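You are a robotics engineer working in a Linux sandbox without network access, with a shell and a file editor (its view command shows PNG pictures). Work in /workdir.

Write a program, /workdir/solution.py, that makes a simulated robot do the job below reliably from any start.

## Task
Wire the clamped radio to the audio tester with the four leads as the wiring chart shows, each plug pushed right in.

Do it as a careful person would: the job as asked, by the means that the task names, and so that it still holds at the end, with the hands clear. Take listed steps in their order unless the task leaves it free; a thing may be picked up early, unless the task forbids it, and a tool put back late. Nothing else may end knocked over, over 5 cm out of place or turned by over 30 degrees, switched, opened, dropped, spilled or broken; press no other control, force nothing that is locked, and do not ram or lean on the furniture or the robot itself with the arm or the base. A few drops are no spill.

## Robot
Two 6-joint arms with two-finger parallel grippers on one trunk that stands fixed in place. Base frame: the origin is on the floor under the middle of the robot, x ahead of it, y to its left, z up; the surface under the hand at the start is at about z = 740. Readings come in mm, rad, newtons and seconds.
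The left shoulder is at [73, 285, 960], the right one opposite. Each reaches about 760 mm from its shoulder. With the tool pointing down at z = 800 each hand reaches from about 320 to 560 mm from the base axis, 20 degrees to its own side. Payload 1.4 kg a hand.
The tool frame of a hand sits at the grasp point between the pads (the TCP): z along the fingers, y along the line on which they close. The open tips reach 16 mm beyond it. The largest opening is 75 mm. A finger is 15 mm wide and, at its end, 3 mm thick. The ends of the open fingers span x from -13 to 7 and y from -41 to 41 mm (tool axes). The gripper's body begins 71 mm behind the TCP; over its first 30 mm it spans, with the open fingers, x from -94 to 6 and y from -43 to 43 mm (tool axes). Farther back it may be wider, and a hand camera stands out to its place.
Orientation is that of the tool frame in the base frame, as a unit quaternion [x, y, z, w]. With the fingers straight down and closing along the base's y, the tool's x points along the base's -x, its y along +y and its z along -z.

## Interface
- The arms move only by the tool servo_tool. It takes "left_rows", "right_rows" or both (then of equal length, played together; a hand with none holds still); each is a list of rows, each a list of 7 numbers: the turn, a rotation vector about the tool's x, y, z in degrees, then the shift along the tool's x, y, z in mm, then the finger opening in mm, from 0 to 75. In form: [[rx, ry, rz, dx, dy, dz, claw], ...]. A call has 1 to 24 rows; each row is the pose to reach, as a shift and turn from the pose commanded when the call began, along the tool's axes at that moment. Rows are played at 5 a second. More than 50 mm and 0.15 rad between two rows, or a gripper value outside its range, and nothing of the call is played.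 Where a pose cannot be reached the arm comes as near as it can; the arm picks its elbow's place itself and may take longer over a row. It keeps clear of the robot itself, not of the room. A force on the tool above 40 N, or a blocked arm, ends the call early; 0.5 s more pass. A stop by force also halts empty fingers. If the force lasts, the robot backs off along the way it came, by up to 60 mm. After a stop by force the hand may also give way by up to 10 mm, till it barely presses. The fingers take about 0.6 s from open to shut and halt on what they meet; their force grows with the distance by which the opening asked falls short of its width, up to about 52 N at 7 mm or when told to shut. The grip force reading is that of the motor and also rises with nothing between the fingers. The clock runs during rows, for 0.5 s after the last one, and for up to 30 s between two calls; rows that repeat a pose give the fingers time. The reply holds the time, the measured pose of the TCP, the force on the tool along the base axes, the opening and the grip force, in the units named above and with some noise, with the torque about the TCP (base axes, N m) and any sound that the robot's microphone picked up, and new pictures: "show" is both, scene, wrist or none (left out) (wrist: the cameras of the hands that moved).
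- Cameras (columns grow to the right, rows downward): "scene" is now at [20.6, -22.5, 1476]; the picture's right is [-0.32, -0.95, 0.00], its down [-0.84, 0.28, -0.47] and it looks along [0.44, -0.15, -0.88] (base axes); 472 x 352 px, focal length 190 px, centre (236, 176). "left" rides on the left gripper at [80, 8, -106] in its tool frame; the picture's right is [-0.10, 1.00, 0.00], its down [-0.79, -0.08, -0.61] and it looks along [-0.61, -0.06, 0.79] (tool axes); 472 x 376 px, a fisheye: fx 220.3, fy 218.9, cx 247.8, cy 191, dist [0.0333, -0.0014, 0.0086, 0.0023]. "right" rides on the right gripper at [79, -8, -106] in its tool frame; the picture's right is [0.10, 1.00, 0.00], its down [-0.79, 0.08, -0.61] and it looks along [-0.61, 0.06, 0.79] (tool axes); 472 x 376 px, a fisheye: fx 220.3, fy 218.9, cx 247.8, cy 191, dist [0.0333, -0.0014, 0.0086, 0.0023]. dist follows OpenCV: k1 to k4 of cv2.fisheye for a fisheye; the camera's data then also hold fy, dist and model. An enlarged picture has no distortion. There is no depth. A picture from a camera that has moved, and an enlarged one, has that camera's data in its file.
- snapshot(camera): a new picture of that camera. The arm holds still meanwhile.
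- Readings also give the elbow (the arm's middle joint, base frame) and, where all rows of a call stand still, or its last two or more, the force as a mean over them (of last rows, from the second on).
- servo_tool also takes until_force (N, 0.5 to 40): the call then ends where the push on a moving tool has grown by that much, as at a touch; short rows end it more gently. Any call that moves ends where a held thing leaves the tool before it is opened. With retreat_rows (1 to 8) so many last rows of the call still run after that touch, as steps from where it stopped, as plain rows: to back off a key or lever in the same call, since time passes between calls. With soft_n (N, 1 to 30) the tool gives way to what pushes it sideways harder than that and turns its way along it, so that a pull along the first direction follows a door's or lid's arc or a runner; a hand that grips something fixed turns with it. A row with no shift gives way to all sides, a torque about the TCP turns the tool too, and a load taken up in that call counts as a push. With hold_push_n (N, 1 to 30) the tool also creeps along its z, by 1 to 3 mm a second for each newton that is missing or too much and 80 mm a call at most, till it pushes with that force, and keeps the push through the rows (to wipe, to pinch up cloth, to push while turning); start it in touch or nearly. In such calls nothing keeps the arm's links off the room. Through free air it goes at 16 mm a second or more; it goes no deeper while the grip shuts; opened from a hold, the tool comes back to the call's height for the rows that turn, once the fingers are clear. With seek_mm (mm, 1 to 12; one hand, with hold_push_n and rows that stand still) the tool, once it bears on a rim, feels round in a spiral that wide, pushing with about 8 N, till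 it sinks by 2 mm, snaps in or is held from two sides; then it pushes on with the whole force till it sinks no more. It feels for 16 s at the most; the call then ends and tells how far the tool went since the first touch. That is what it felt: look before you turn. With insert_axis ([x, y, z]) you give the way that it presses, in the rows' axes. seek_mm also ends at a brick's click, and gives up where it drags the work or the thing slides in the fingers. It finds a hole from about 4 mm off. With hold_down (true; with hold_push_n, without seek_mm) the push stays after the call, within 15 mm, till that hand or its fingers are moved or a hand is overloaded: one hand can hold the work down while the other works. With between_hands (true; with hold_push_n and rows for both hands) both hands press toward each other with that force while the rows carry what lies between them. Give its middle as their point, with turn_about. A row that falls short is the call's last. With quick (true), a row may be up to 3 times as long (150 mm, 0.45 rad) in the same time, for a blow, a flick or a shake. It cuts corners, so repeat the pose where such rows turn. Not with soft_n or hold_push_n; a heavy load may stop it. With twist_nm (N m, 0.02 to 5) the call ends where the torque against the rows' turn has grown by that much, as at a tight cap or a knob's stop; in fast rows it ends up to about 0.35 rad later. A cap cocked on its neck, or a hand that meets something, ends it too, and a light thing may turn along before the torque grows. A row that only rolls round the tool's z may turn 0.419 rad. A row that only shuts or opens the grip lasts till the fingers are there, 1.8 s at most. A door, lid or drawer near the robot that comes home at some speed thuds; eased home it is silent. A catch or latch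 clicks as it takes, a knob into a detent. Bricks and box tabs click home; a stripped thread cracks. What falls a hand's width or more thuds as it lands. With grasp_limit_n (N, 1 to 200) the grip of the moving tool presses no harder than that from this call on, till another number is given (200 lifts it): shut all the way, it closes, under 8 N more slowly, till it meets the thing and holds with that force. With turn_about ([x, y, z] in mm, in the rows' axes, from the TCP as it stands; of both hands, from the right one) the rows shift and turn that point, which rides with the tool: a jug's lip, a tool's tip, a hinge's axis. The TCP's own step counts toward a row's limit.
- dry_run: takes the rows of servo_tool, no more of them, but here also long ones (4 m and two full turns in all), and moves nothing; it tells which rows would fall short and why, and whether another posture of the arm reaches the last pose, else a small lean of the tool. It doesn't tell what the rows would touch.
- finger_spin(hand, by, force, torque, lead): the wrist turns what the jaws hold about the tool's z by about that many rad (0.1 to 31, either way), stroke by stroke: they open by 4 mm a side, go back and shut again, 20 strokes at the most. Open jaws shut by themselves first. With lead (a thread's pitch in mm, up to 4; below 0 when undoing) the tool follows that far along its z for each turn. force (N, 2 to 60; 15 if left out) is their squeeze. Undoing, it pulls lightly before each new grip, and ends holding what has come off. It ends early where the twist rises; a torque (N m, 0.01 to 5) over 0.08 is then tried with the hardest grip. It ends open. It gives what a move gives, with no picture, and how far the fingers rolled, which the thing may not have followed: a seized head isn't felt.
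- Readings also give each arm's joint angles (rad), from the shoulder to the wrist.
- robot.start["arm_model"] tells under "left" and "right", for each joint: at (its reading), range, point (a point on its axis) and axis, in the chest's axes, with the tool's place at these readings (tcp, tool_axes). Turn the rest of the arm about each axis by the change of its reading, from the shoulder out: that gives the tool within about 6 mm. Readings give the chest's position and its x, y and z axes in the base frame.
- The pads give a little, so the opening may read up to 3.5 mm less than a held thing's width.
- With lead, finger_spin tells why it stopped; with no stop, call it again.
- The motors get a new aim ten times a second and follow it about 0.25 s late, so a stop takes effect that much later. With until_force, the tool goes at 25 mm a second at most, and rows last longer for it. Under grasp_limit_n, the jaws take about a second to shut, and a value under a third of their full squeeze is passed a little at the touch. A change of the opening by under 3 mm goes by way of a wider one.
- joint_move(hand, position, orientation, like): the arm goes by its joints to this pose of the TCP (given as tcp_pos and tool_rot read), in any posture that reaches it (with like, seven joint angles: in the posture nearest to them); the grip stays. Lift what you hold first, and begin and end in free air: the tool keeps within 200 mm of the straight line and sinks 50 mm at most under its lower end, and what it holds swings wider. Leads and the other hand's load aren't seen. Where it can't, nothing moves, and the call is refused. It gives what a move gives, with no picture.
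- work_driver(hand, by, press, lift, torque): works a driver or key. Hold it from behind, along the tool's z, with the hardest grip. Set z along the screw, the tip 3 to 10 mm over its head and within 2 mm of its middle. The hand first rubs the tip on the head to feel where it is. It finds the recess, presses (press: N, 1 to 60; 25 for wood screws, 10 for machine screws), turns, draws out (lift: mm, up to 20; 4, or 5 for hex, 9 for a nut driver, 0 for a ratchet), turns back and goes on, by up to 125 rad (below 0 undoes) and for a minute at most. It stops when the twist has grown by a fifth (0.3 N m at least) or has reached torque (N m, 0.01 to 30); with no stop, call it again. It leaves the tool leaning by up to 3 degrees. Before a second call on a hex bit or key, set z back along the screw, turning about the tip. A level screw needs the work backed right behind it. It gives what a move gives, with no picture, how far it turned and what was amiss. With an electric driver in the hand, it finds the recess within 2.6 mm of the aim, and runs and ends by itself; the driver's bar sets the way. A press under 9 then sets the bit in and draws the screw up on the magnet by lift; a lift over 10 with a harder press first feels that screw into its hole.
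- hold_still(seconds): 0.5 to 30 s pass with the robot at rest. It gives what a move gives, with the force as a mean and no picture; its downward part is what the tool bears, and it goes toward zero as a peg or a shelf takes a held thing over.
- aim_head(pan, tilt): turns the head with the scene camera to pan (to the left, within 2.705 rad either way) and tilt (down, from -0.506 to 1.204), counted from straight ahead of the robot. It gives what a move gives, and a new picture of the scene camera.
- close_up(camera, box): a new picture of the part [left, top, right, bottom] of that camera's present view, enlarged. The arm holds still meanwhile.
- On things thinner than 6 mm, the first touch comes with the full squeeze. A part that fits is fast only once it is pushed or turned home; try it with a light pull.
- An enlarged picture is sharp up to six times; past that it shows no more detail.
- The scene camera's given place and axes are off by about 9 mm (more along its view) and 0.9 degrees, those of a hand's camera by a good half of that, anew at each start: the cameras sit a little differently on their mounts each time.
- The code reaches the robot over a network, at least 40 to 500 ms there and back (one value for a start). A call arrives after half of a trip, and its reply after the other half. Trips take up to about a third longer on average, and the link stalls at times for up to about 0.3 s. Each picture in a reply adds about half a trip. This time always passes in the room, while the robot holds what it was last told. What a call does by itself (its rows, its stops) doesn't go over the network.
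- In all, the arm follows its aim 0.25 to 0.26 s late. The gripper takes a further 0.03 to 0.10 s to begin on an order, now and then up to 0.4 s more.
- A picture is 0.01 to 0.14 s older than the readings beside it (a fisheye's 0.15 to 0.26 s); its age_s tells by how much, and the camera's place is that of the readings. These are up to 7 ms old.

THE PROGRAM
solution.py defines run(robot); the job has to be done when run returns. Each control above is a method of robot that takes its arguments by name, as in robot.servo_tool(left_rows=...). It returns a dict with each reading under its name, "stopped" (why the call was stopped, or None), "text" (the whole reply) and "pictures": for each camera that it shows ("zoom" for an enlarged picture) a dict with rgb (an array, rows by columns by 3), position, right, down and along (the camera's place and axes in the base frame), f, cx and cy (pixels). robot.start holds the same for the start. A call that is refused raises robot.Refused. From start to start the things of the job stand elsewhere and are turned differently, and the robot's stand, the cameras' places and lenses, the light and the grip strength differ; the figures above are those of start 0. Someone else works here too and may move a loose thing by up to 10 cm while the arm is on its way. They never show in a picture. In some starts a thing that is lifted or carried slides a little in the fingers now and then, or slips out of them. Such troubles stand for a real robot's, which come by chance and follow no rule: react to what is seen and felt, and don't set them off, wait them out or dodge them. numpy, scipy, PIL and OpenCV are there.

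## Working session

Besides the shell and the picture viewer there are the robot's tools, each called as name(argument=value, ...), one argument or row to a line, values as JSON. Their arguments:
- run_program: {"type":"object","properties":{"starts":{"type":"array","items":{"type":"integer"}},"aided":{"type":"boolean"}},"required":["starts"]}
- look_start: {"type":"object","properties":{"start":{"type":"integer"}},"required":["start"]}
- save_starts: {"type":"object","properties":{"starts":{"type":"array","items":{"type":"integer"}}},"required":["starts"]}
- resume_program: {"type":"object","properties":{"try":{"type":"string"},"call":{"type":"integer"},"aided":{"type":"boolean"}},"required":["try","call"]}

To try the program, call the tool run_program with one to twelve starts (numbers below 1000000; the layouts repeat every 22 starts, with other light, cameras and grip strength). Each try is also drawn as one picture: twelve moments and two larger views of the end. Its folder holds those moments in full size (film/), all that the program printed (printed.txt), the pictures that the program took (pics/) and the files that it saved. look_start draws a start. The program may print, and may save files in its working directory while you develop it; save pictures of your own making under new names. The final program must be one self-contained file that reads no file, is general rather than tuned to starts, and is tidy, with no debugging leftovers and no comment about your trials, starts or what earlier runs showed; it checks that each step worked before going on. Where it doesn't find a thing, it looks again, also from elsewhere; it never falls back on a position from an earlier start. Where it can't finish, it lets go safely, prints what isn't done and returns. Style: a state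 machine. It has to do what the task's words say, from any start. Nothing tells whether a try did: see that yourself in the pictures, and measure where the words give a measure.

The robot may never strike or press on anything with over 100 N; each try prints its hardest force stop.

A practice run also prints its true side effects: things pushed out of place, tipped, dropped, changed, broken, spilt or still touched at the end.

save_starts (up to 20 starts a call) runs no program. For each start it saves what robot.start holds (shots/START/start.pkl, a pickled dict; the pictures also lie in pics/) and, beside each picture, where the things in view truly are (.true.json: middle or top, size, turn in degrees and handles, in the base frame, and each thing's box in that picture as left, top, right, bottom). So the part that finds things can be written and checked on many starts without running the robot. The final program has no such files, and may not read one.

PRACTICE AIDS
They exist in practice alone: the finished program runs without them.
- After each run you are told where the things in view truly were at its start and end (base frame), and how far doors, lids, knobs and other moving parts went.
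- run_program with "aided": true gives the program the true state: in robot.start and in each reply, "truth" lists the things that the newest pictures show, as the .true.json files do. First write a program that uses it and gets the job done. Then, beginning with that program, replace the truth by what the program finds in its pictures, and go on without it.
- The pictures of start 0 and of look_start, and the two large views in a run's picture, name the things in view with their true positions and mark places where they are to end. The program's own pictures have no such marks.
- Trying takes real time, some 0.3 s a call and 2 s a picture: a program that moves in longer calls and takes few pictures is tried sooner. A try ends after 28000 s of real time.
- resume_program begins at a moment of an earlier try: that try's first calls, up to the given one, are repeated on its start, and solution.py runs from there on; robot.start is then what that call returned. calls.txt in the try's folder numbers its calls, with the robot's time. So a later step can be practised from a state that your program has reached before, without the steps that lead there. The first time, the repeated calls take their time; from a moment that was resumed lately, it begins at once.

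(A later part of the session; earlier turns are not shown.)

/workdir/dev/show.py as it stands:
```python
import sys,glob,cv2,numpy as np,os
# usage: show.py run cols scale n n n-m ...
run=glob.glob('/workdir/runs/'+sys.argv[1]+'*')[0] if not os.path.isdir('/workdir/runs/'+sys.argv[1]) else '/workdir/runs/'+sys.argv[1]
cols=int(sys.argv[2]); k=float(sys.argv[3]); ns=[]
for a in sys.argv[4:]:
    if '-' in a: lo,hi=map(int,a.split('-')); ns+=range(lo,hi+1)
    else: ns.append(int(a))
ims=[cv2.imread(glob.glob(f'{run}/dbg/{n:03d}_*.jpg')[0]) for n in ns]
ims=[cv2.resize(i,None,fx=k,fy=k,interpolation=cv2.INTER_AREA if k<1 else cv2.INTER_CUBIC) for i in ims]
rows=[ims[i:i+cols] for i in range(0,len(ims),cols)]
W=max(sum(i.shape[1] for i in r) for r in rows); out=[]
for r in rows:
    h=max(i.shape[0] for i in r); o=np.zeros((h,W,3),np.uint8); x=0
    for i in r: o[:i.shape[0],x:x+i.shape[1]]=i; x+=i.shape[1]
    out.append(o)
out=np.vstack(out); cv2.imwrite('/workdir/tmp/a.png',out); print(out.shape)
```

View /workdir/tmp/a.png

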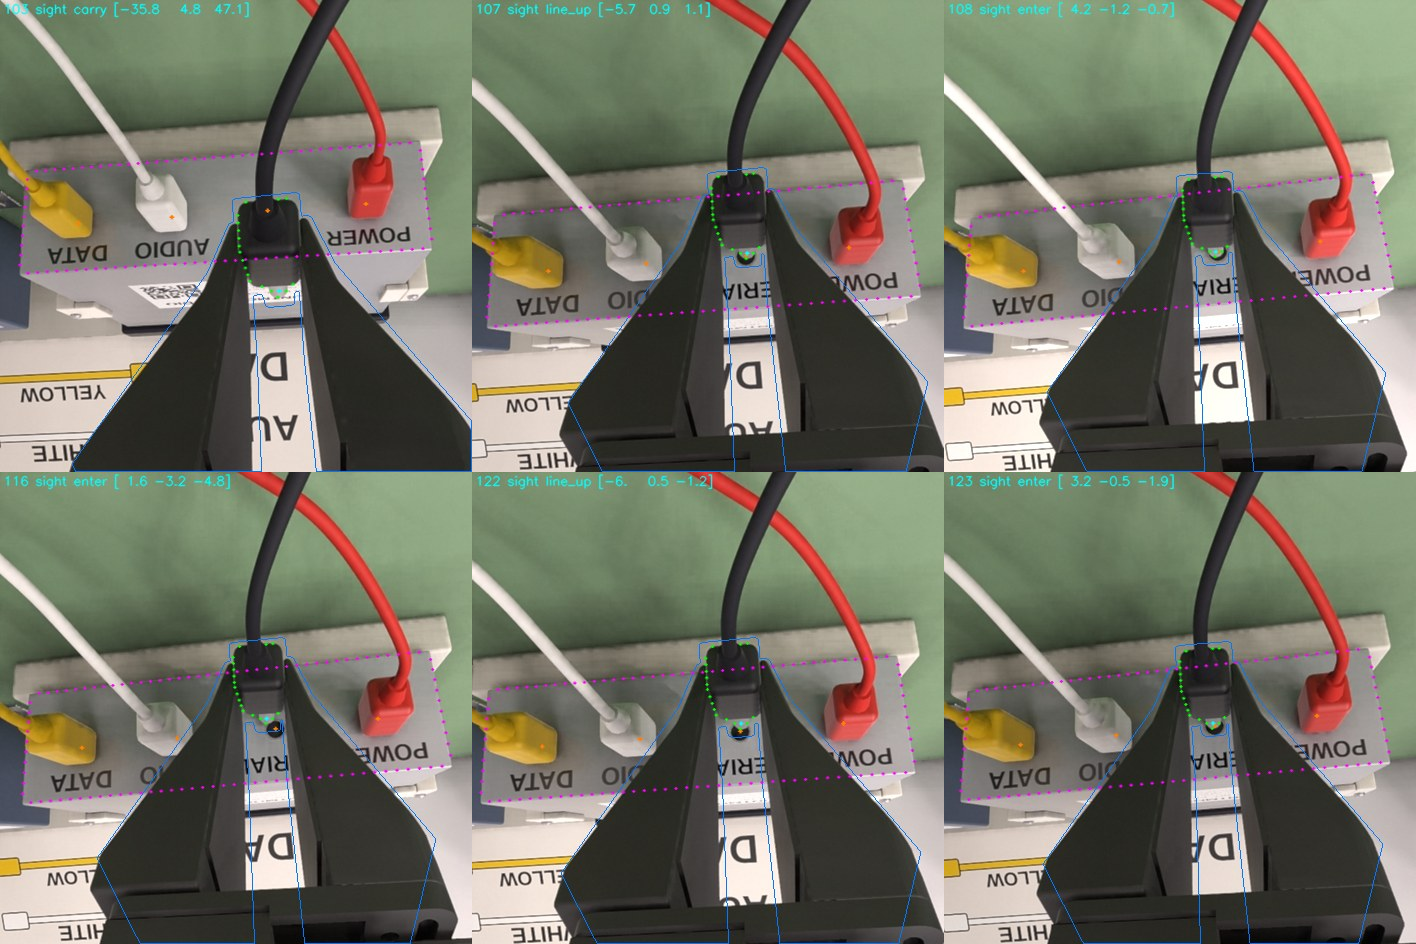

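```bash
cd /workdir; awk '$1>=544 && $1<=960' runs/050_start339/log.txt | grep -v sway | cut -c1-190; python3 dev/show.py 050_start339 4 0.75 97 98 99 100 101 102 107 112 116 117 118 120
```

```text
 544.4 [93] JOB black left -> tester RELAY cost 53.7 lean 25 roll -7 spot [ 264.6 -225.2] -74 at [505.6 211.8] 24 true 512 207 747 yaw 22 tilt 90
 560.6   [94] bench  q 0.79 0.85 at [511.  195.7 752.3] 22 rel [ -2.1 -16.2 -61.2  -2.7  -1.5  -2.1]  true 512 207 747 yaw 22 tilt 90
 563.3   [95] bench  q 0.80 0.87 at [504.7 193.9 754.3] 23 rel [ -1.5  -2.1 -15.8  -2.8  -4.4   0.4]  true 512 207 747 yaw 22 tilt 90
 565.2   [96] bench  q 0.85 0.95 at [505.7 194.8 753.5] 23 rel [ 2.   0.8 -2.3 -2.7 -4.   0.4]  true 512 207 747 yaw 22 tilt 90
 567.7   shut 14.5 13.4
 571.7   gap 14.0
 571.7 RELAY
 577.9   stopped in row 4 (left hand): the force on the tool changed by as much as w
 579.0   stopped in row 2 (left hand): the force on the tool changed by as much as w
 580.1   stopped in row 2 (left hand): the force on the tool changed by as much as w
 581.3   stopped in row 2 (left hand): the force on the tool changed by as much as w
 589.4 [97] JOB black left -> tester RELAY cost 53.2 lean 35 roll 0 spot [374.6 -75.2] 0 at [ 274.6 -184.2] -90 true 281 -201 747 yaw -91 tilt 90
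 617.6   [98] bench NONE q 0.47 0.51 at [ 274.  -196.3  750. ] -92 rel [ 10.6  -5.4 -63.1  -3.4  -0.7  -2.5]  true 281 -201 747 yaw -91 tilt 90
 617.6 !! approach Interrupted the plug is not seen from close by
 617.6 RECOVER
 626.2 [99] JOB black left -> tester RELAY cost 54.5 lean 25 roll 0 spot [374.6 -75.2] 0 at [ 274.6 -184.2] -90 true 281 -201 747 yaw -91 tilt 90
 654.9   [100] bench NONE q 0.52 0.75 at [ 269.1 -228.   746.5] -102 rel [ 43.4  -8.2 -66.2  22.3  -0.2 -13.1]  true 281 -201 747 yaw -91 tilt 90
 654.9 !! approach Interrupted the plug is not seen from close by
 654.9 RECOVER
 663.5 [101] JOB tug black left [307.8  25.2] by [ 19.1 108.3]
 663.5 TUG
 679.5   [102] cable [32.7 -8.1  0.   0.   0.   0. ]
 683.0   stopped in row 7 (left hand): the force on the tool changed by as much as w
 684.4   stopped in row 4 (left hand): the force on the tool changed by as much as w
 685.8   stopped in row 3 (left hand): the force on the tool changed by as much as w
 687.2   stopped in row 4 (left hand): the force on the tool changed by as much as w
 689.5   shut 2.0 0.2
 689.5 !! tug Interrupted no cable is between the fingers
 689.5 RECOVER
 695.9 [103] JOB tug black left [297.6  18.7] by [ 26.  147.7]
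 695.9 TUG
 712.9   [104] cable [20.   2.6  0.   0.   0.   0. ]
 716.2   stopped in row 6 (left hand): the force on the tool changed by as much as w
 717.7   stopped in row 4 (left hand): the force on the tool changed by as much as w
 719.2   stopped in row 4 (left hand): the force on the tool changed by as much as w
 720.6   stopped in row 4 (left hand): the force on the tool changed by as much as w
 723.1   shut 2.2 0.1
 723.1 !! tug Interrupted no cable is between the fingers
 723.1 RECOVER
 729.3 [105] JOB tug black right [324.   32.7] by [ 19.1 108.3]
 729.3 TUG
 746.8   [106] cable [ 0.1  6.  -0.  -0.   0.  -0. ]
 750.6   stopped in row 7 (right hand): the force on the tool changed by as much as 
 752.1   stopped in row 4 (right hand): the force on the tool changed by as much as 
 753.7   stopped in row 4 (right hand): the force on the tool changed by as much as 
 755.1   stopped in row 3 (right hand): the force on the tool changed by as much as 
 758.0   shut 3.0 3.3
 768.7 [107] JOB black left -> tester RELAY cost 57.3 lean 35 roll 0 spot [374.6 -75.2] 0 at [ 291.1 -100.2] -96 true 295 -118 748 yaw -99 tilt 89
 796.0   [108] bench  q 0.71 0.77 at [ 293.6 -118.5  772.1] -99 rel [ 17.7   0.6 -42.1   2.9  -1.6  -3.6]  true 295 -118 748 yaw -99 tilt 89
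 807.7   [109] bench  q 0.78 0.87 at [ 294.  -115.2  771.6] -100 rel [ -4.   -1.9 -21.4   4.4  -0.5  -0.3]  true 295 -118 748 yaw -99 tilt 89
 819.0   [110] bench  q 0.83 0.92 at [ 292.8 -119.5  766.8] -99 rel [ 6.1 -1.9 -5.   4.   0.5  0.2]  true 295 -118 748 yaw -99 tilt 89
 829.6   [111] bench  q 0.84 0.94 at [ 290.3 -122.   766. ] -99 rel [ 4.5 -2.4  0.5  3.9 -0.2  0.6]  true 295 -118 748 yaw -99 tilt 88
 832.1   shut 14.5 9.6
 835.5   gap 13.8
 835.5 RELAY
 841.8   stopped in row 5 (left hand): the force on the tool changed by as much as w
 843.3   stopped in row 4 (left hand): the force on the tool changed by as much as w
 844.7   stopped in row 3 (left hand): the force on the tool changed by as much as w
 846.4   stopped in row 5 (left hand): the force on the tool changed by as much as w
 853.4 [112] JOB black right -> tester cost 55.3 lean 30 roll 7 at [385.6 -59.7] -30 true 397 -71 748 yaw -29 tilt 81
 866.9   [113] bench  q 0.68 0.77 at [408.4 -59.1 734.8] -29 rel [ 17.6   8.5 -78.3   1.5  -1.2   1.2]  true 397 -71 748 yaw -29 tilt 81
 870.1   [114] bench  q 0.74 0.83 at [399.5 -60.9 747.8] -29 rel [-7.5 -1.  -5.5  3.5 -0.8 -0.2]  true 397 -71 748 yaw -29 tilt 81
 872.1   [115] bench  q 0.72 0.76 at [398.7 -59.  748.5] -31 rel [-4.3 -2.3 -2.3  1.7  0.3 -1.7]  true 397 -71 748 yaw -29 tilt 81
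 873.8   [116] bench  q 0.70 0.71 at [398.1 -58.5 748.3] -30 rel [-4.6 -2.3 -2.3  1.8  0.6 -0.5]  true 397 -71 748 yaw -29 tilt 81
 876.5   shut 14.8 12.2
 879.8   gap 14.2
 882.1   [117] hand NONE q 0.35 0.43 at [ 332.5 -266.9  836.4] -0 rel [-5.1  0.2 -0.5  7.   0.5  0.1] [-0.6  1.5] true 333 -269 841 yaw -1 tilt 56
 882.1 !! carry Interrupted the plug is not seen in the fingers
 882.1 RECOVER
 885.0   note right hand out of reach, approached as far as the arm can: row 2 (row 2: the arm would meet the robot's body; short by 6.0 mm and 0.0 rad)
 886.2   note right hand out of reach, approached as far as the arm can: row 2 (row 2: the arm would meet the robot's body; short by 7.0 mm and 0.0 rad)
 895.1 [118] JOB black right -> tester cost 56.1 lean 25 roll 0 at [ 330.1 -304.2] -60 true 343 -319 749 yaw 27 tilt 93
 907.4   [119] bench  q 0.80 0.80 at [ 341.7 -307.   752.1] -62 rel [  5.6   4.4 -61.    1.8   0.3  -1.6]  true 343 -319 749 yaw 27 tilt 93
 910.2   [120] bench  q 0.80 0.88 at [ 338.1 -305.5  752.7] -62 rel [ -2.8   1.5 -16.8   2.9  -2.5  -0.7]  true 343 -319 749 yaw 27 tilt 93
 912.2   [121] bench  q 0.88 0.95 at [ 338.4 -304.4  751.2] -62 rel [-1.6  2.  -0.9  2.2 -4.6  0.2]  true 343 -319 749 yaw 27 tilt 93
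 914.9   shut 14.5 8.6
 918.1   gap 13.8
 920.6   [122] hand  q 0.66 0.65 at [ 336.2 -267.3  831.5] -0 rel [ 0.3 -0.  -1.7  0.  -4.4  0. ] [ 1.8 -0.9] true 346 -269 828 yaw -89 tilt 66
 924.4   [123] miss [-35.5   1.   27.9] tilt [-0.6  1.3 -1.5] true 382 -271 817 yaw -92 tilt 84
 927.7   [124] miss [-9.4 -0.3  7.7] tilt [ 0.1  0.1 -0.4] true 407 -273 795 yaw -98 tilt 85
 929.4   [125] miss [-7.6 -0.1  0.3] tilt [-0.1  0.5 -0.1] true 409 -273 788 yaw -96 tilt 85
 929.4 ENTER
 932.8   [126] miss [ 9.4 -0.7  1.8] tilt [ 0.1  1.2 -0.1] true 426 -273 789 yaw -96 tilt 85
 932.8 PUSH
 936.0   stopped in row 10 (right hand): the arm was blocked; the commanded pose is 
 936.0   [127] miss [12.  -0.2  1.4] tilt [-0.2  3.6  0.2] true 429 -273 790 yaw -92 tilt 82
 939.5   heard snap
 939.5   stopped in row 11 (right hand): the arm was blocked; the commanded pose is 
 939.5   [128] miss [29.4 -0.3  3. ] tilt [ 0.2 -3.6 -0.1] true 447 -273 786 yaw -120 tilt 89
 939.5 SEAT
 943.2   stopped in row 12 (right hand): the arm was blocked; the commanded pose is 
 943.2   [129] miss [29.6 -0.3  3.1] tilt [ 0.1 -2.9 -0.2] true 447 -273 787 yaw -104 tilt 88
 946.8   stopped in row 12 (right hand): the arm was blocked; the commanded pose is 
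 946.8   [130] miss [29.5  0.1  2.9] tilt [ 0.  -2.7 -0.2] true 447 -273 787 yaw -102 tilt 88
 951.6   [131] miss [29.9 -0.5  1.4] tilt [ 0.2 -0.5 -0.3] true 447 -273 787 yaw -99 tilt 87
 951.6 RELEASE
 959.5 INSPECT
 959.5   presence black tester 1.0
 959.5   presence white radio 1.0
 959.5   presence red radio 1.0
 959.5   presence white tester 1.0
 959.5   presence yellow radio 1.0
 959.5   presence red tester 1.0
 959.5   presence yellow tester 1.0
 959.5   presence black radio 1.0
 959.5 FINISH
 959.5 END seated 8 rounds 24 calls 523 pics 205 real 1560 cpu 269
(1062, 1710, 3)
```

View /workdir/tmp/a.png

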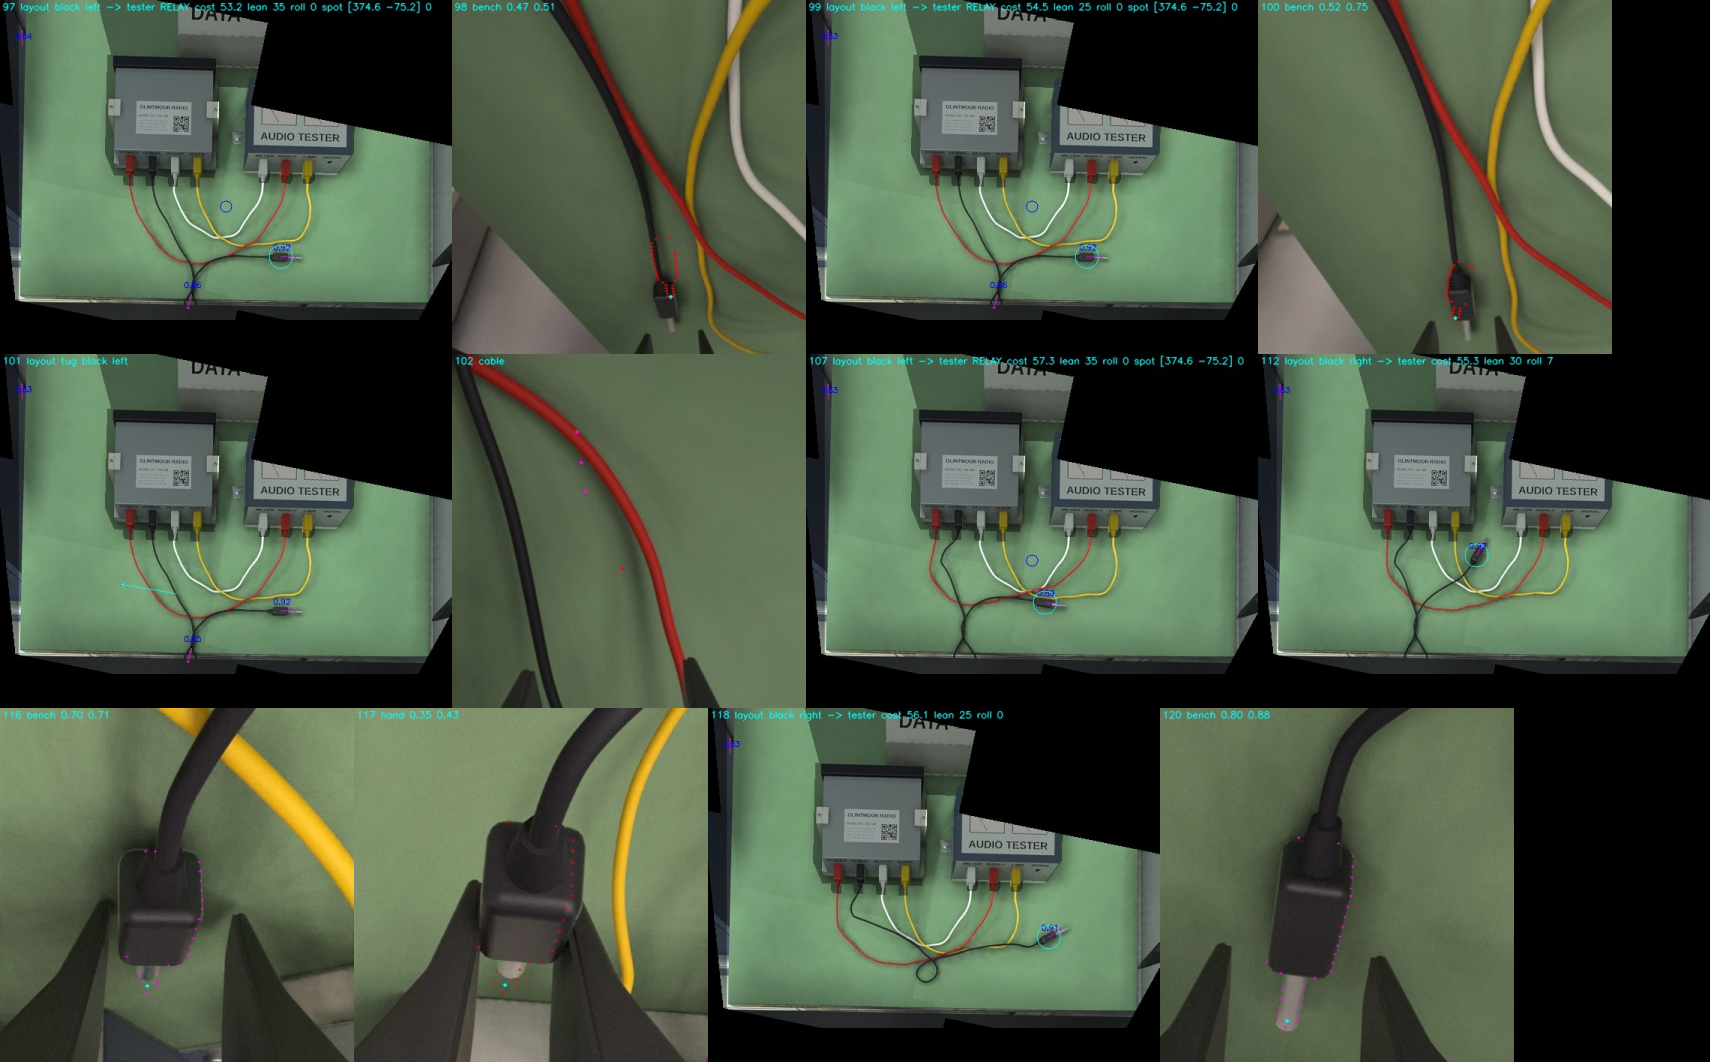

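```bash
cd /workdir; cat dev/parts/20_view.py dev/parts/30_scene.py dev/parts/35_chart.py
```

```text
# ---------------------------------------------------------------- pictures

class View:
    """A picture with its camera; `offset` corrects the camera's given place, and `mat` is the mat's usual colour."""

    def __init__(self, picture, offset=(0, 0, 0), mat=MAT_RGB):
        self.rgb = np.ascontiguousarray(picture["rgb"])
        self.origin = np.asarray(picture["position"], float) + offset
        self.axes = np.array([picture["right"], picture["down"], picture["along"]], float)
        self.focal = np.array([picture["f"], picture.get("fy", picture["f"])], float)
        self.centre = np.array([picture["cx"], picture["cy"]], float) - 0.5
        self.dist = picture["dist"] if picture.get("model") == "fisheye" else None
        self.size = np.array(self.rgb.shape[1::-1])
        self.image = cv2.GaussianBlur(self.rgb.astype(np.float32), (0, 0), 0.7)
        self.mat = mat_colour(self.rgb, mat)

    def _stretch(self, angle):
        return 1 + sum(k * angle ** (2 * n + 2) for n, k in enumerate(self.dist))

    def project(self, points):
        c = (np.asarray(points, float) - self.origin) @ self.axes.T
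        if self.dist is None:
            return self.centre + self.focal * c[..., :2] / np.maximum(c[..., 2:], 1e-3)
        r = norm(c[..., :2], axis=-1, keepdims=True) + 1e-9
        angle = np.arctan2(r, c[..., 2:])
        return self.centre + self.focal * c[..., :2] / r * angle * self._stretch(angle)

    def ray(self, pixels):
        xy = (np.asarray(pixels, float) - self.centre) / self.focal
        z = np.ones_like(xy[..., :1])
        if self.dist is not None:
            r = angle = norm(xy, axis=-1, keepdims=True) + 1e-9
            for _ in range(8):
                angle = r / self._stretch(angle)
            xy, z = xy / r * np.sin(angle), np.cos(angle)
        return unit(np.concatenate([xy, z], -1) @ self.axes)

    def on_level(self, pixels, z):
        ray = self.ray(pixels)
        return self.origin + ray * (z - self.origin[2]) / ray[..., 2:]

    def sees(self, points, border=0):
        pixels = self.project(points)
        return ((pixels >= border) & (pixels <= self.size - 1 - border)).all(-1)

    def frame(self, points):
        """The box of pixels around these points, for an enlarged picture."""
        pixels = self.project(points)
        low = np.clip(pixels.min(0), 0, self.size - 24)
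        return [int(v) for v in (*low, *np.clip(pixels.max(0) + 1, low + 24, self.size))]

    def cover(self, *bodies, margin=0):
        """A mask of the pixels that convex bodies, given by their corners, cover."""
        mask = np.zeros(self.rgb.shape[:2], np.uint8)
        for body in bodies:
            cv2.fillConvexPoly(mask, cv2.convexHull(np.clip(self.project(body), -9e3, 9e3).round().astype(np.int32)), 1)
        return cv2.dilate(mask, disc(margin))

    def colours(self, points):
        """The picture's colours at a grid of points in space."""
        return pick(self.rgb, self.project(points), cv2.INTER_CUBIC)


def pick(image, pixels, how=cv2.INTER_LINEAR):
    grid = np.asarray(pixels, np.float32).reshape(-1, pixels.shape[-2], 2)
    values = cv2.remap(image, grid[..., 0], grid[..., 1], how, borderMode=cv2.BORDER_REPLICATE)
    return values.reshape(pixels.shape[:-1] + image.shape[2:])


def ramp(value, low, high):
    return np.clip((value - low) / (high - low), 0, 1)


def disc(radius):
    return cv2.getStructuringElement(cv2.MORPH_ELLIPSE, (2 * int(radius) + 1,) * 2)


def mat_colour(rgb, usual=MAT_RGB):
    """The mat's colour in a picture with a warm or a cool cast; the usual one where little of the mat shows."""
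    r, g, b = np.moveaxis(np.log(rgb.astype(np.float32) + 4), -1, 0)
    green = (g - (r + b) / 2 > 0.13) & (np.abs(r - b) < 0.55) & (rgb[..., 1] > 0.45 * usual[1])
    return np.median(rgb[green], 0) if green.mean() > 0.03 else np.array(usual)


def colour_maps(rgb, mat, vivid=1.0):
    """How much each pixel looks like each lead, and like the mat, whose colour sets the white balance.

    With `vivid` under 1, paler reds, yellows and blacks count too."""
    log = np.log((rgb.astype(np.float32) + 4) / (mat + 4).astype(np.float32))
    light = log[..., 1]
    red = log[..., 0] - light + np.log(MAT_RGB[0] / MAT_RGB[1])
    blue = log[..., 2] - light + np.log(MAT_RGB[2] / MAT_RGB[1])
    grey = ramp(red, -0.2, -0.1) * ramp(red, 0.35, 0.2) * ramp(blue, -0.3, -0.15) * ramp(blue, 0.45, 0.3)
    return {"red": ramp(red / vivid, 0.25, 0.6) * ramp(blue, -0.6, -0.35),
            "yellow": ramp(blue / vivid, -0.45, -0.8) * ramp(red, -0.15, 0) * ramp(red, 0.75, 0.5),
            "white": grey * ramp(light, -0.35, 0.0),
            "black": ramp(light / vivid, -0.5, -0.9) * np.maximum(ramp(red, -0.34, -0.2), ramp(light, -0.9, -1.2))
            * ramp(red, 0.4, 0.2) * ramp(blue, -0.6, -0.35),
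            "grey": grey,
            "mat": ramp(red, -0.1, -0.2) * ramp(blue, -0.1, -0.2)}


def ink(rgb, width):
    """How much darker than their surroundings marks up to `width` pixels wide are."""
    grey = cv2.GaussianBlur(rgb.astype(np.float32).mean(2), (0, 0), 0.8)
    paper = cv2.morphologyEx(grey, cv2.MORPH_CLOSE, np.ones((width, width), np.uint8))
    return 1 - (grey + 4) / (cv2.blur(paper, (5, 5)) + 4)


def outline_misfit(view, T, points, outward, reach, hidden=None, inner=None):
    """Finds a model's outline within `reach` mm of where the pose T puts it.

    Gives a function that tells the misfit (mm) of each point found at a pose, and which points were found.
    `hidden` masks pixels out; in the picture `inner`, the model is brighter than what surrounds it."""
    there = place(T, points)
    scale = view.focal[0] / norm(there - view.origin, axis=1)
    pixels = view.project(there)
    normal = unit(view.project(there + outward @ T[:3, :3].T) - pixels)
    along = unit(view.project(there + np.cross(outward @ T[:3, :3].T, there - view.origin) * 1e-3) - pixels)
    across = along[:, ::-1] * [1, -1]
    across *= np.sign((across * normal).sum(1, keepdims=True))
    width = max(2.0, reach * scale.mean())
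    steps = np.arange(-width - 1.5, width + 1.6, 0.5)
    line = pixels[:, None] + steps[:, None] * across[:, None]
    profile = sum(pick(view.image, line + side * along[:, None]) for side in (-2, 0, 2)) / 3
    rise = norm(profile[:, 4:] - profile[:, :-4], axis=2) / (profile[:, 2:-2].mean(2) + 40) ** 0.5
    if inner is not None:
        fall = pick(inner, line)
        rise *= ramp(fall[:, :-4] - fall[:, 4:], 0, 0.03)
    steps = steps[2:-2]
    best = np.argmax((rise * np.exp(-0.5 * (steps / width) ** 2))[:, 1:-1], 1) + 1
    before, top, after = (rise[np.arange(len(best)), best + k] for k in (-1, 0, 1))
    step = steps[best] + 0.5 * np.clip(0.5 * (before - after) / np.minimum(before - 2 * top + after, -1e-6), -1, 1)
    good = (top > 0.6) & (top >= np.maximum(before, after)) & view.sees(there, 4)
    if hidden is not None:
        good &= pick(hidden, line).max(1) == 0
    found, across = (pixels + step[:, None] * across)[good], (across / scale[:, None])[good]
    return lambda X: ((view.project(place(X, points[good])) - found) * across).sum(1), good


def point_misfit(view, points, pixels):
    """A function that tells, for a pose, how far (mm) a model's points appear from these pixels."""
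    def misfit(X):
        there = place(X, points)
        return ((view.project(there) - pixels) / view.focal * norm(there - view.origin, axis=1)[:, None]).ravel()
    return misfit


def settle(T, misfits, prior, spread):
    """The pose near T that fits best, heeding outliers little.

    `misfits` pairs each misfit function with its noise; `spread` (mm, rad) ties the pose to `prior`."""
    def errors(X):
        D = inv(prior) @ X
        return np.concatenate([np.r_[D[:3, 3], turn_of(D[:3, :3])] / spread] + [f(X) / noise for f, noise in misfits])

    for _ in range(6):
        error = errors(T)
        weight = np.r_[np.ones(6), 1 / np.sqrt(1 + error[6:] ** 2)]
        slope = np.array([errors(nudged(T, step)) - error for step in np.eye(6) * 1e-4]).T / 1e-4
        T = nudged(T, -np.linalg.lstsq(slope * weight[:, None], error * weight, rcond=None)[0])
    return T
# ---------------------------------------------------------------- the bench, seen from the head

class Bench:
    """The mat's outline, and a grid over it for pictures as from straight above."""
    CELL = 1.5

    def __init__(self, front, back, right, left):
        self.front, self.back, self.right, self.left = front, back, right, left
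        self.xs = np.arange(min(back, front + 600), front - 40, -self.CELL)
        self.ys = np.arange(left + 40, right - 40, -self.CELL)

    def moved(self, offset):
        return Bench(self.front + offset[0], self.back + offset[0], self.right + offset[1], self.left + offset[1])

    def part(self, near, far, first, last):
        """The corners of a part of the mat: mm from its front edge, and shares of its width from the left."""
        ys = np.interp([first, last], [0, 1], [self.left, self.right])
        return corners([self.front + near, self.front + far], ys, [BENCH_Z])

    def grid(self, z):
        x, y = np.meshgrid(self.xs, self.ys, indexing="ij")
        return np.dstack([x, y, np.full_like(x, z)])

    def cells(self, points):
        points = np.asarray(points, float)
        return np.stack([self.ys[0] - points[..., 1], self.xs[0] - points[..., 0]], -1) / self.CELL

    def inside(self, points):
        """How far points lie within the mat's outline."""
        return -box_gap(np.asarray(points, float)[..., :2], (self.front, self.right), (self.back, self.left))


def bare_mat(view, points):
    """Which points of a grid show the mat itself, rather than its mirror image in a glossy face."""
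    mat = (colour_maps(view.colours(points), view.mat)["mat"] > 0.8) & view.sees(points)
    return cv2.medianBlur(mat.astype(np.uint8), 5)


def find_bench(view):
    x, y = np.meshgrid(np.arange(100.0, 1100, 3), np.arange(-900.0, 700, 3), indexing="ij")
    points = np.dstack([x, y, np.full_like(x, BENCH_Z)])
    mat = bare_mat(view, points)
    labels = cv2.connectedComponents(cv2.morphologyEx(mat, cv2.MORPH_CLOSE, disc(4)))[1]
    green = labels == 1 + np.bincount(labels[mat > 0], minlength=2)[1:].argmax()
    rows, columns = np.nonzero(green.sum(1) > 60)[0], np.nonzero(green.sum(0) > 40)[0]
    if len(rows) < 100 or len(columns) < 150:
        return None
    return Bench(x[rows[0], 0], x[rows[-1], 0], y[0, columns[0]], y[0, columns[-1]])


def find_units(view, bench):
    """Rough panel poses: the two notches that the units cut into the free mat, the left one first."""
    points = bench.grid(BENCH_Z)
    other = (1 - bare_mat(view, points)) & (bench.inside(points) > 25) & view.sees(points)
    other = cv2.morphologyEx(other, cv2.MORPH_OPEN, np.ones((41, 61), np.uint8))
    reach = np.where(other.any(0), (other[::-1] > 0).argmax(0), len(other))
    count, labels = cv2.connectedComponents((np.abs(reach - np.percentile(reach, 25)) < 25).astype(np.uint8)[None])
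    spans = [np.nonzero(labels[0] == k)[0] for k in range(1, count)]
    return [pose([bench.xs[-1] + bench.CELL * np.median(reach[span]), bench.ys[span].mean(), SOCKET_Z])
            for span in spans if 150 < len(span) * bench.CELL < 260]


def face_grid(panel, cell, half_width, low, high):
    y, z = np.meshgrid(np.arange(half_width, -half_width - 1e-6, -cell), np.arange(high, low - 1e-6, -cell))
    return place(panel, np.dstack([0 * y, y, z]))


def find_holes(view, panel):
    """Pixels of four evenly spaced holes in a row near the supposed panel, from left to right, or None."""
    cell = 0.4
    points = face_grid(panel, cell, 135, -85, 85)
    dark = ink(view.colours(points), int(13 / cell))
    count, labels, boxes, _ = cv2.connectedComponentsWithStats((dark > 0.35).astype(np.uint8))
    spots = []
    for k in range(1, count):
        width, height, area = boxes[k, 2] * cell, boxes[k, 3] * cell, boxes[k, 4] * cell ** 2
        if 3 < width < 11 and 2.5 < height < 11 and 0.6 < width / height < 1.6 and area > 0.62 * width * height:
            spot = cv2.dilate((labels == k).astype(np.uint8), disc(2))
            rim = cv2.dilate(spot, disc(4)) > spot
            if (dark[rim] > 0.3).mean() < 0.02:
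                spots.append(np.average(points[spot > 0], 0, np.clip(dark[spot > 0] - 0.15, 0, 0.3)))
    spots = sorted(spots, key=lambda spot: -spot @ panel[:3, 1])[:24]
    rows = [np.array(row) for row in combinations(spots, 4)]
    rows = [row for row in rows if 33 < norm(row[3] - row[0]) / 3 < 54 and abs(row[3, 2] - row[0, 2]) < 30]
    uneven = [np.abs(np.diff(row, 2, axis=0)).max() for row in rows]
    return view.project(rows[int(np.argmin(uneven))]) if rows and min(uneven) < 4 else None


def top_view(views, bench):
    """The bench as from straight above, pieced together from several pictures."""
    points = bench.grid(PLUG_Z)
    rgb, best = np.zeros(points.shape, np.uint8), np.zeros(points.shape[:2])
    for view in views:
        pixels = view.project(points)
        worth = np.clip(np.minimum(pixels, view.size - 1 - pixels).min(-1), 0, 30) * view.focal[0]
        better = worth > best
        tile = view.colours(points)
        tile = np.clip(tile * np.array(MAT_RGB) / mat_colour(tile[worth > 0], view.mat), 0, 255)
        rgb[better], best[better] = tile[better], worth[better]
    return rgb, best > 0


def plug_stencils(colour, yaw, cell):
    """Weights that favour a body with its cable behind it and none of its colour around it; and those surroundings."""
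    reach = int(42 / cell)
    y, x = np.meshgrid(*[np.arange(reach, -reach - 1, -1) * cell] * 2)
    ahead, aside = x * np.cos(yaw) + y * np.sin(yaw), np.abs(y * np.cos(yaw) - x * np.sin(yaw))
    body = (np.abs(ahead) < 15) & (aside < 7)
    tail = (ahead < -17) & (ahead > -34) & (aside < 2.5)
    beside = (ahead < 26) & (ahead > -30) & (aside < 17) & ((aside > 11) | (ahead > 20) & (aside > 4)
                                                            | (ahead < -20) & (aside > 6.5))
    beyond = (ahead > 18) & (ahead < 38) & (aside < 3) & ((colour != "white") | (ahead > 30))
    parts = ((body, 0.85), (tail, 0.15), (beside, -0.6), (beyond, -0.1))
    return sum(part * weight / part.sum() for part, weight in parts), beside / beside.sum()


class Layout:
    """What lies where on the bench at one moment: each lead's pixels and its loose plugs."""
    LIKELY = 0.62               # the least score of a plug
    PACE = 5.0                  # along a cable

    def __init__(self, views, bench, solids):
        """`solids` are the corners of the things that stand on the bench and hide part of it."""
        self.bench = bench
        self.rgb, seen = top_view(views, bench)
        hidden = np.zeros(seen.shape, np.uint8)
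        for solid in solids:
            outline = bench.cells(views[0].on_level(views[0].project(solid), PLUG_Z))
            cv2.fillConvexPoly(hidden, cv2.convexHull(np.round(outline).astype(np.int32)), 1)
        self.seen = seen & (hidden == 0) & (bench.inside(bench.grid(PLUG_Z)) > -3)
        maps = colour_maps(self.rgb, np.array(MAT_RGB))
        self.maps = {colour: (maps[colour] * self.seen).astype(np.float32) for colour in COLOURS}
        self.bare = np.clip(maps["mat"] + maps["red"] + maps["yellow"], 0, 1).astype(np.float32)

    def plugs(self, colour):
        """Up to four likely plugs of one colour as (score, pose), the likeliest first."""
        yaws, scores = np.radians(np.arange(0, 360, 6)), []
        for yaw in yaws:
            own, around = plug_stencils(colour, yaw, self.bench.CELL)
            scores.append(cv2.filter2D(self.maps[colour], -1, own, borderType=cv2.BORDER_CONSTANT)
                          - 0.6 * ramp(cv2.filter2D(self.bare, -1, around), 0.65, 0.25))
        scores = np.array(scores)
        best, found = scores.max(0), []
        while len(found) < 4 and best.max() > self.LIKELY:
            row, column = np.unravel_index(best.argmax(), best.shape)
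            found.append((float(best.max()), level_pose([self.bench.xs[row], self.bench.ys[column], PLUG_Z],
                                                        wrap(yaws[scores[:, row, column].argmax()]))))
            cv2.ellipse(best, (int(column), int(row)), (20, 9), -90 - np.degrees(heading(found[-1][1])), 0, 360, 0, -1)
        return found

    def room(self, colour):
        """For each cell, its distance from the other leads."""
        others = sum(self.maps[other] for other in COLOURS if other != colour) > 0.5
        others = cv2.morphologyEx(others.astype(np.uint8), cv2.MORPH_OPEN, np.ones((2, 2), np.uint8))
        return cv2.distanceTransform(1 - others, cv2.DIST_L2, 3) * self.bench.CELL

    def crowd(self, colour):
        """For each cell, how much of this lead lies around it."""
        return cv2.filter2D(self.maps[colour], -1, disc(24 / self.bench.CELL).astype(np.float32))

    def at(self, cells, points):
        return pick(cells, self.bench.cells(np.atleast_2d(points)))

    def strand(self, colour, start=None):
        """The points in plain view along a lead, and how far along it each lies.

        It is followed from its point nearest to `start`, or else from its hindmost one, in its longest direction."""
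        within = self.bench.inside(self.bench.grid(PLUG_Z)) > 12
        lead = cv2.GaussianBlur(self.maps[colour] * within, (0, 0), 1)
        _, labels, boxes, _ = cv2.connectedComponentsWithStats((lead > 0.35).astype(np.uint8))
        points = self.bench.grid(PLUG_Z)[(labels > 0) & (boxes[labels, 2:4].max(-1) * self.bench.CELL > 40)]
        if not len(points):
            return points, np.zeros(0)
        first = points[0 if start is None else norm((points - start)[:, :2], axis=1).argmin()]
        hidden = within & (~self.seen | (self.room(colour) < 3))
        likely = np.maximum(ramp(lead, 0.1, 0.7), 0.5 * hidden).astype(np.float32)
        trails = [self.follow(likely, first, yaw) for yaw in np.radians(np.arange(0, 360, 45))]
        trail = max(trails, key=lambda trail: (self.at(lead, trail) > 0.35).sum() + norm(trail[:12][-1] - first) / 2)
        shown = self.at(lead, trail) > 0.35
        return trail[shown], self.PACE * np.nonzero(shown)[0]

    def follow(self, likely, point, yaw):
        """Paces along a line in a map, each time on the arc that suits it best, and so straight over crossings."""
        kinks, bends, _ = corners(np.linspace(-0.45, 0.45, 11), np.linspace(-0.4, 0.4, 9), [0]).T
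        turns, trail = kinks[:, None] + bends[:, None] * np.arange(5), [point]
        while len(trail) * self.PACE < 700:
            arcs = trail[-1] + self.PACE * np.cumsum(np.dstack([np.cos(yaw + turns), np.sin(yaw + turns), 0 * turns]), 1)
            scores = self.at(likely, arcs) @ [0.3, 0.25, 0.2, 0.15, 0.1] - 0.25 * np.abs(kinks) - 0.25 * np.abs(bends)
            if scores.max() < 0.25:
                break
            trail.append(arcs[scores.argmax(), 0])
            yaw += kinks[scores.argmax()]
        return np.array(trail)
# ---------------------------------------------------------------- the wiring chart

def chart_bar(likeness):
    """The left and right end of the widest level bar in a colour's map, or None."""
    count, labels, boxes, _ = cv2.connectedComponentsWithStats((likeness > 0.5).astype(np.uint8))
    bars = [k for k in range(1, count) if boxes[k, 2] > max(12, 2 * boxes[k, 3])]
    if not bars:
        return None
    pixels = np.argwhere(labels == max(bars, key=lambda k: boxes[k, 4]))[:, ::-1].astype(float)
    middle = pixels.mean(0)
    way = np.linalg.svd(pixels - middle, full_matrices=False)[2][0]
    way *= np.sign(way[0])
    return middle + np.outer(np.percentile((pixels - middle) @ way, [1, 99]), way)


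def chart_frame(view):
    """Maps (along, down) on the chart to pixels, in lengths of its red and yellow bars; or None."""
    maps = colour_maps(view.image, view.mat)
    red, yellow = chart_bar(maps["red"]), chart_bar(maps["yellow"])
    if red is None or yellow is None or not 0.7 < norm(red[1] - red[0]) / norm(yellow[1] - yellow[0]) < 1.4:
        return None
    drop = (yellow - red)[:, 1].mean() / norm(red[1] - red[0])
    if abs(drop) < 0.15:
        return None
    warp = cv2.getPerspectiveTransform(np.float32([[0, 0], [1, 0], [0, drop], [1, drop]]), np.float32([*red, *yellow]))
    return (lambda spots: cv2.perspectiveTransform(np.float32(spots).reshape(-1, 1, 2), warp).reshape(np.shape(spots))), drop


def word_shape(marks):
    """A word's picture, cut to its ink and brought to one size."""
    strong = marks > 0.45 * np.percentile(marks, 98)
    rows, columns = np.nonzero(strong.mean(1) > 0.08)[0], np.nonzero(strong.sum(0) > 1)[0]
    word = cv2.resize(marks[rows[0]:rows[-1] + 1, columns[0]:columns[-1] + 1], (96, 20), interpolation=cv2.INTER_AREA)
    word = cv2.GaussianBlur(word, (0, 0), 1.5)
    return unit((word - word.mean()).ravel())


def read_chart(view):
    """For each colour, the shapes of the words left and right of its bar; or None."""
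    frame = chart_frame(view)
    if frame is None:
        return None
    to_pixels, drop = frame
    along, down = np.arange(-0.72, 1.72, 0.01), np.arange(min(0, drop) - 0.8, max(0, drop) + 0.8, 0.01)
    sheet = pick(view.image, to_pixels(np.dstack(np.meshgrid(along, down))))
    marks, grey = ink(sheet, 21), sheet.mean(2)
    caps = (np.abs(along - 0.07) < 0.04) | (np.abs(along - 0.93) < 0.04)
    shade = cv2.blur((grey[:, caps].mean(1) / np.median(grey[:, np.abs(along - 0.5) < 0.6], 1))[:, None], (1, 5))[:, 0]
    rows = {"red": np.abs(down).argmin(), "yellow": np.abs(down - drop).argmin()}
    beside = (np.abs(along + 0.25) < 0.2), (np.abs(along - 1.25) < 0.2)
    worded = np.minimum(*(cv2.blur(marks[:, part].mean(1)[:, None], (1, 7))[:, 0] for part in beside))
    lines = [row for row in range(12, len(down) - 12) if worded[row] == worded[row - 12:row + 13].max()
             and worded[row] > 0.5 * worded[rows["red"]] and min(abs(row - k) for k in rows.values()) > 14]
    barred = sorted(lines, key=lambda row: sum(abs(row - k) for k in rows.values()) + 1e3 * (
        marks[row - 4:row + 5, np.abs(along - 0.5) < 0.3].max(0).min() < 0.05))[:2]
    if len(barred) < 2:
        return None
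    rows["black"], rows["white"] = sorted(barred, key=lambda row: shade[row])
    ends = to_pixels([[u, down[row]] for u in (-0.68, 1.68) for row in rows.values()])
    if (ends < 0).any() or (ends > view.size).any():
        return None
    return {colour: [word_shape(marks[row - 11:row + 12, part]) for part in (along < -0.04, along > 1.04)]
            for colour, row in rows.items()}


def match_sockets(words, panel):
    """Each colour's socket on a panel, by the chart's words and the holes' sizes; or None if it is unclear."""
    side = UNITS.index(panel.name)
    labels = [word_shape(label) for label in panel.labels()]
    likeness = np.array([[words[colour][side] @ label for label in labels] for colour in COLOURS])
    unfit = np.abs(panel.bores() - 0.6 - np.array([[PIN_RADIUS[colour]] for colour in COLOURS]))
    sockets = linear_sum_assignment(np.maximum(unfit - 0.25, 0) - likeness)[1]
    return dict(zip(COLOURS, sockets)) if likeness[range(4), sockets].mean() > 0.45 else None
```

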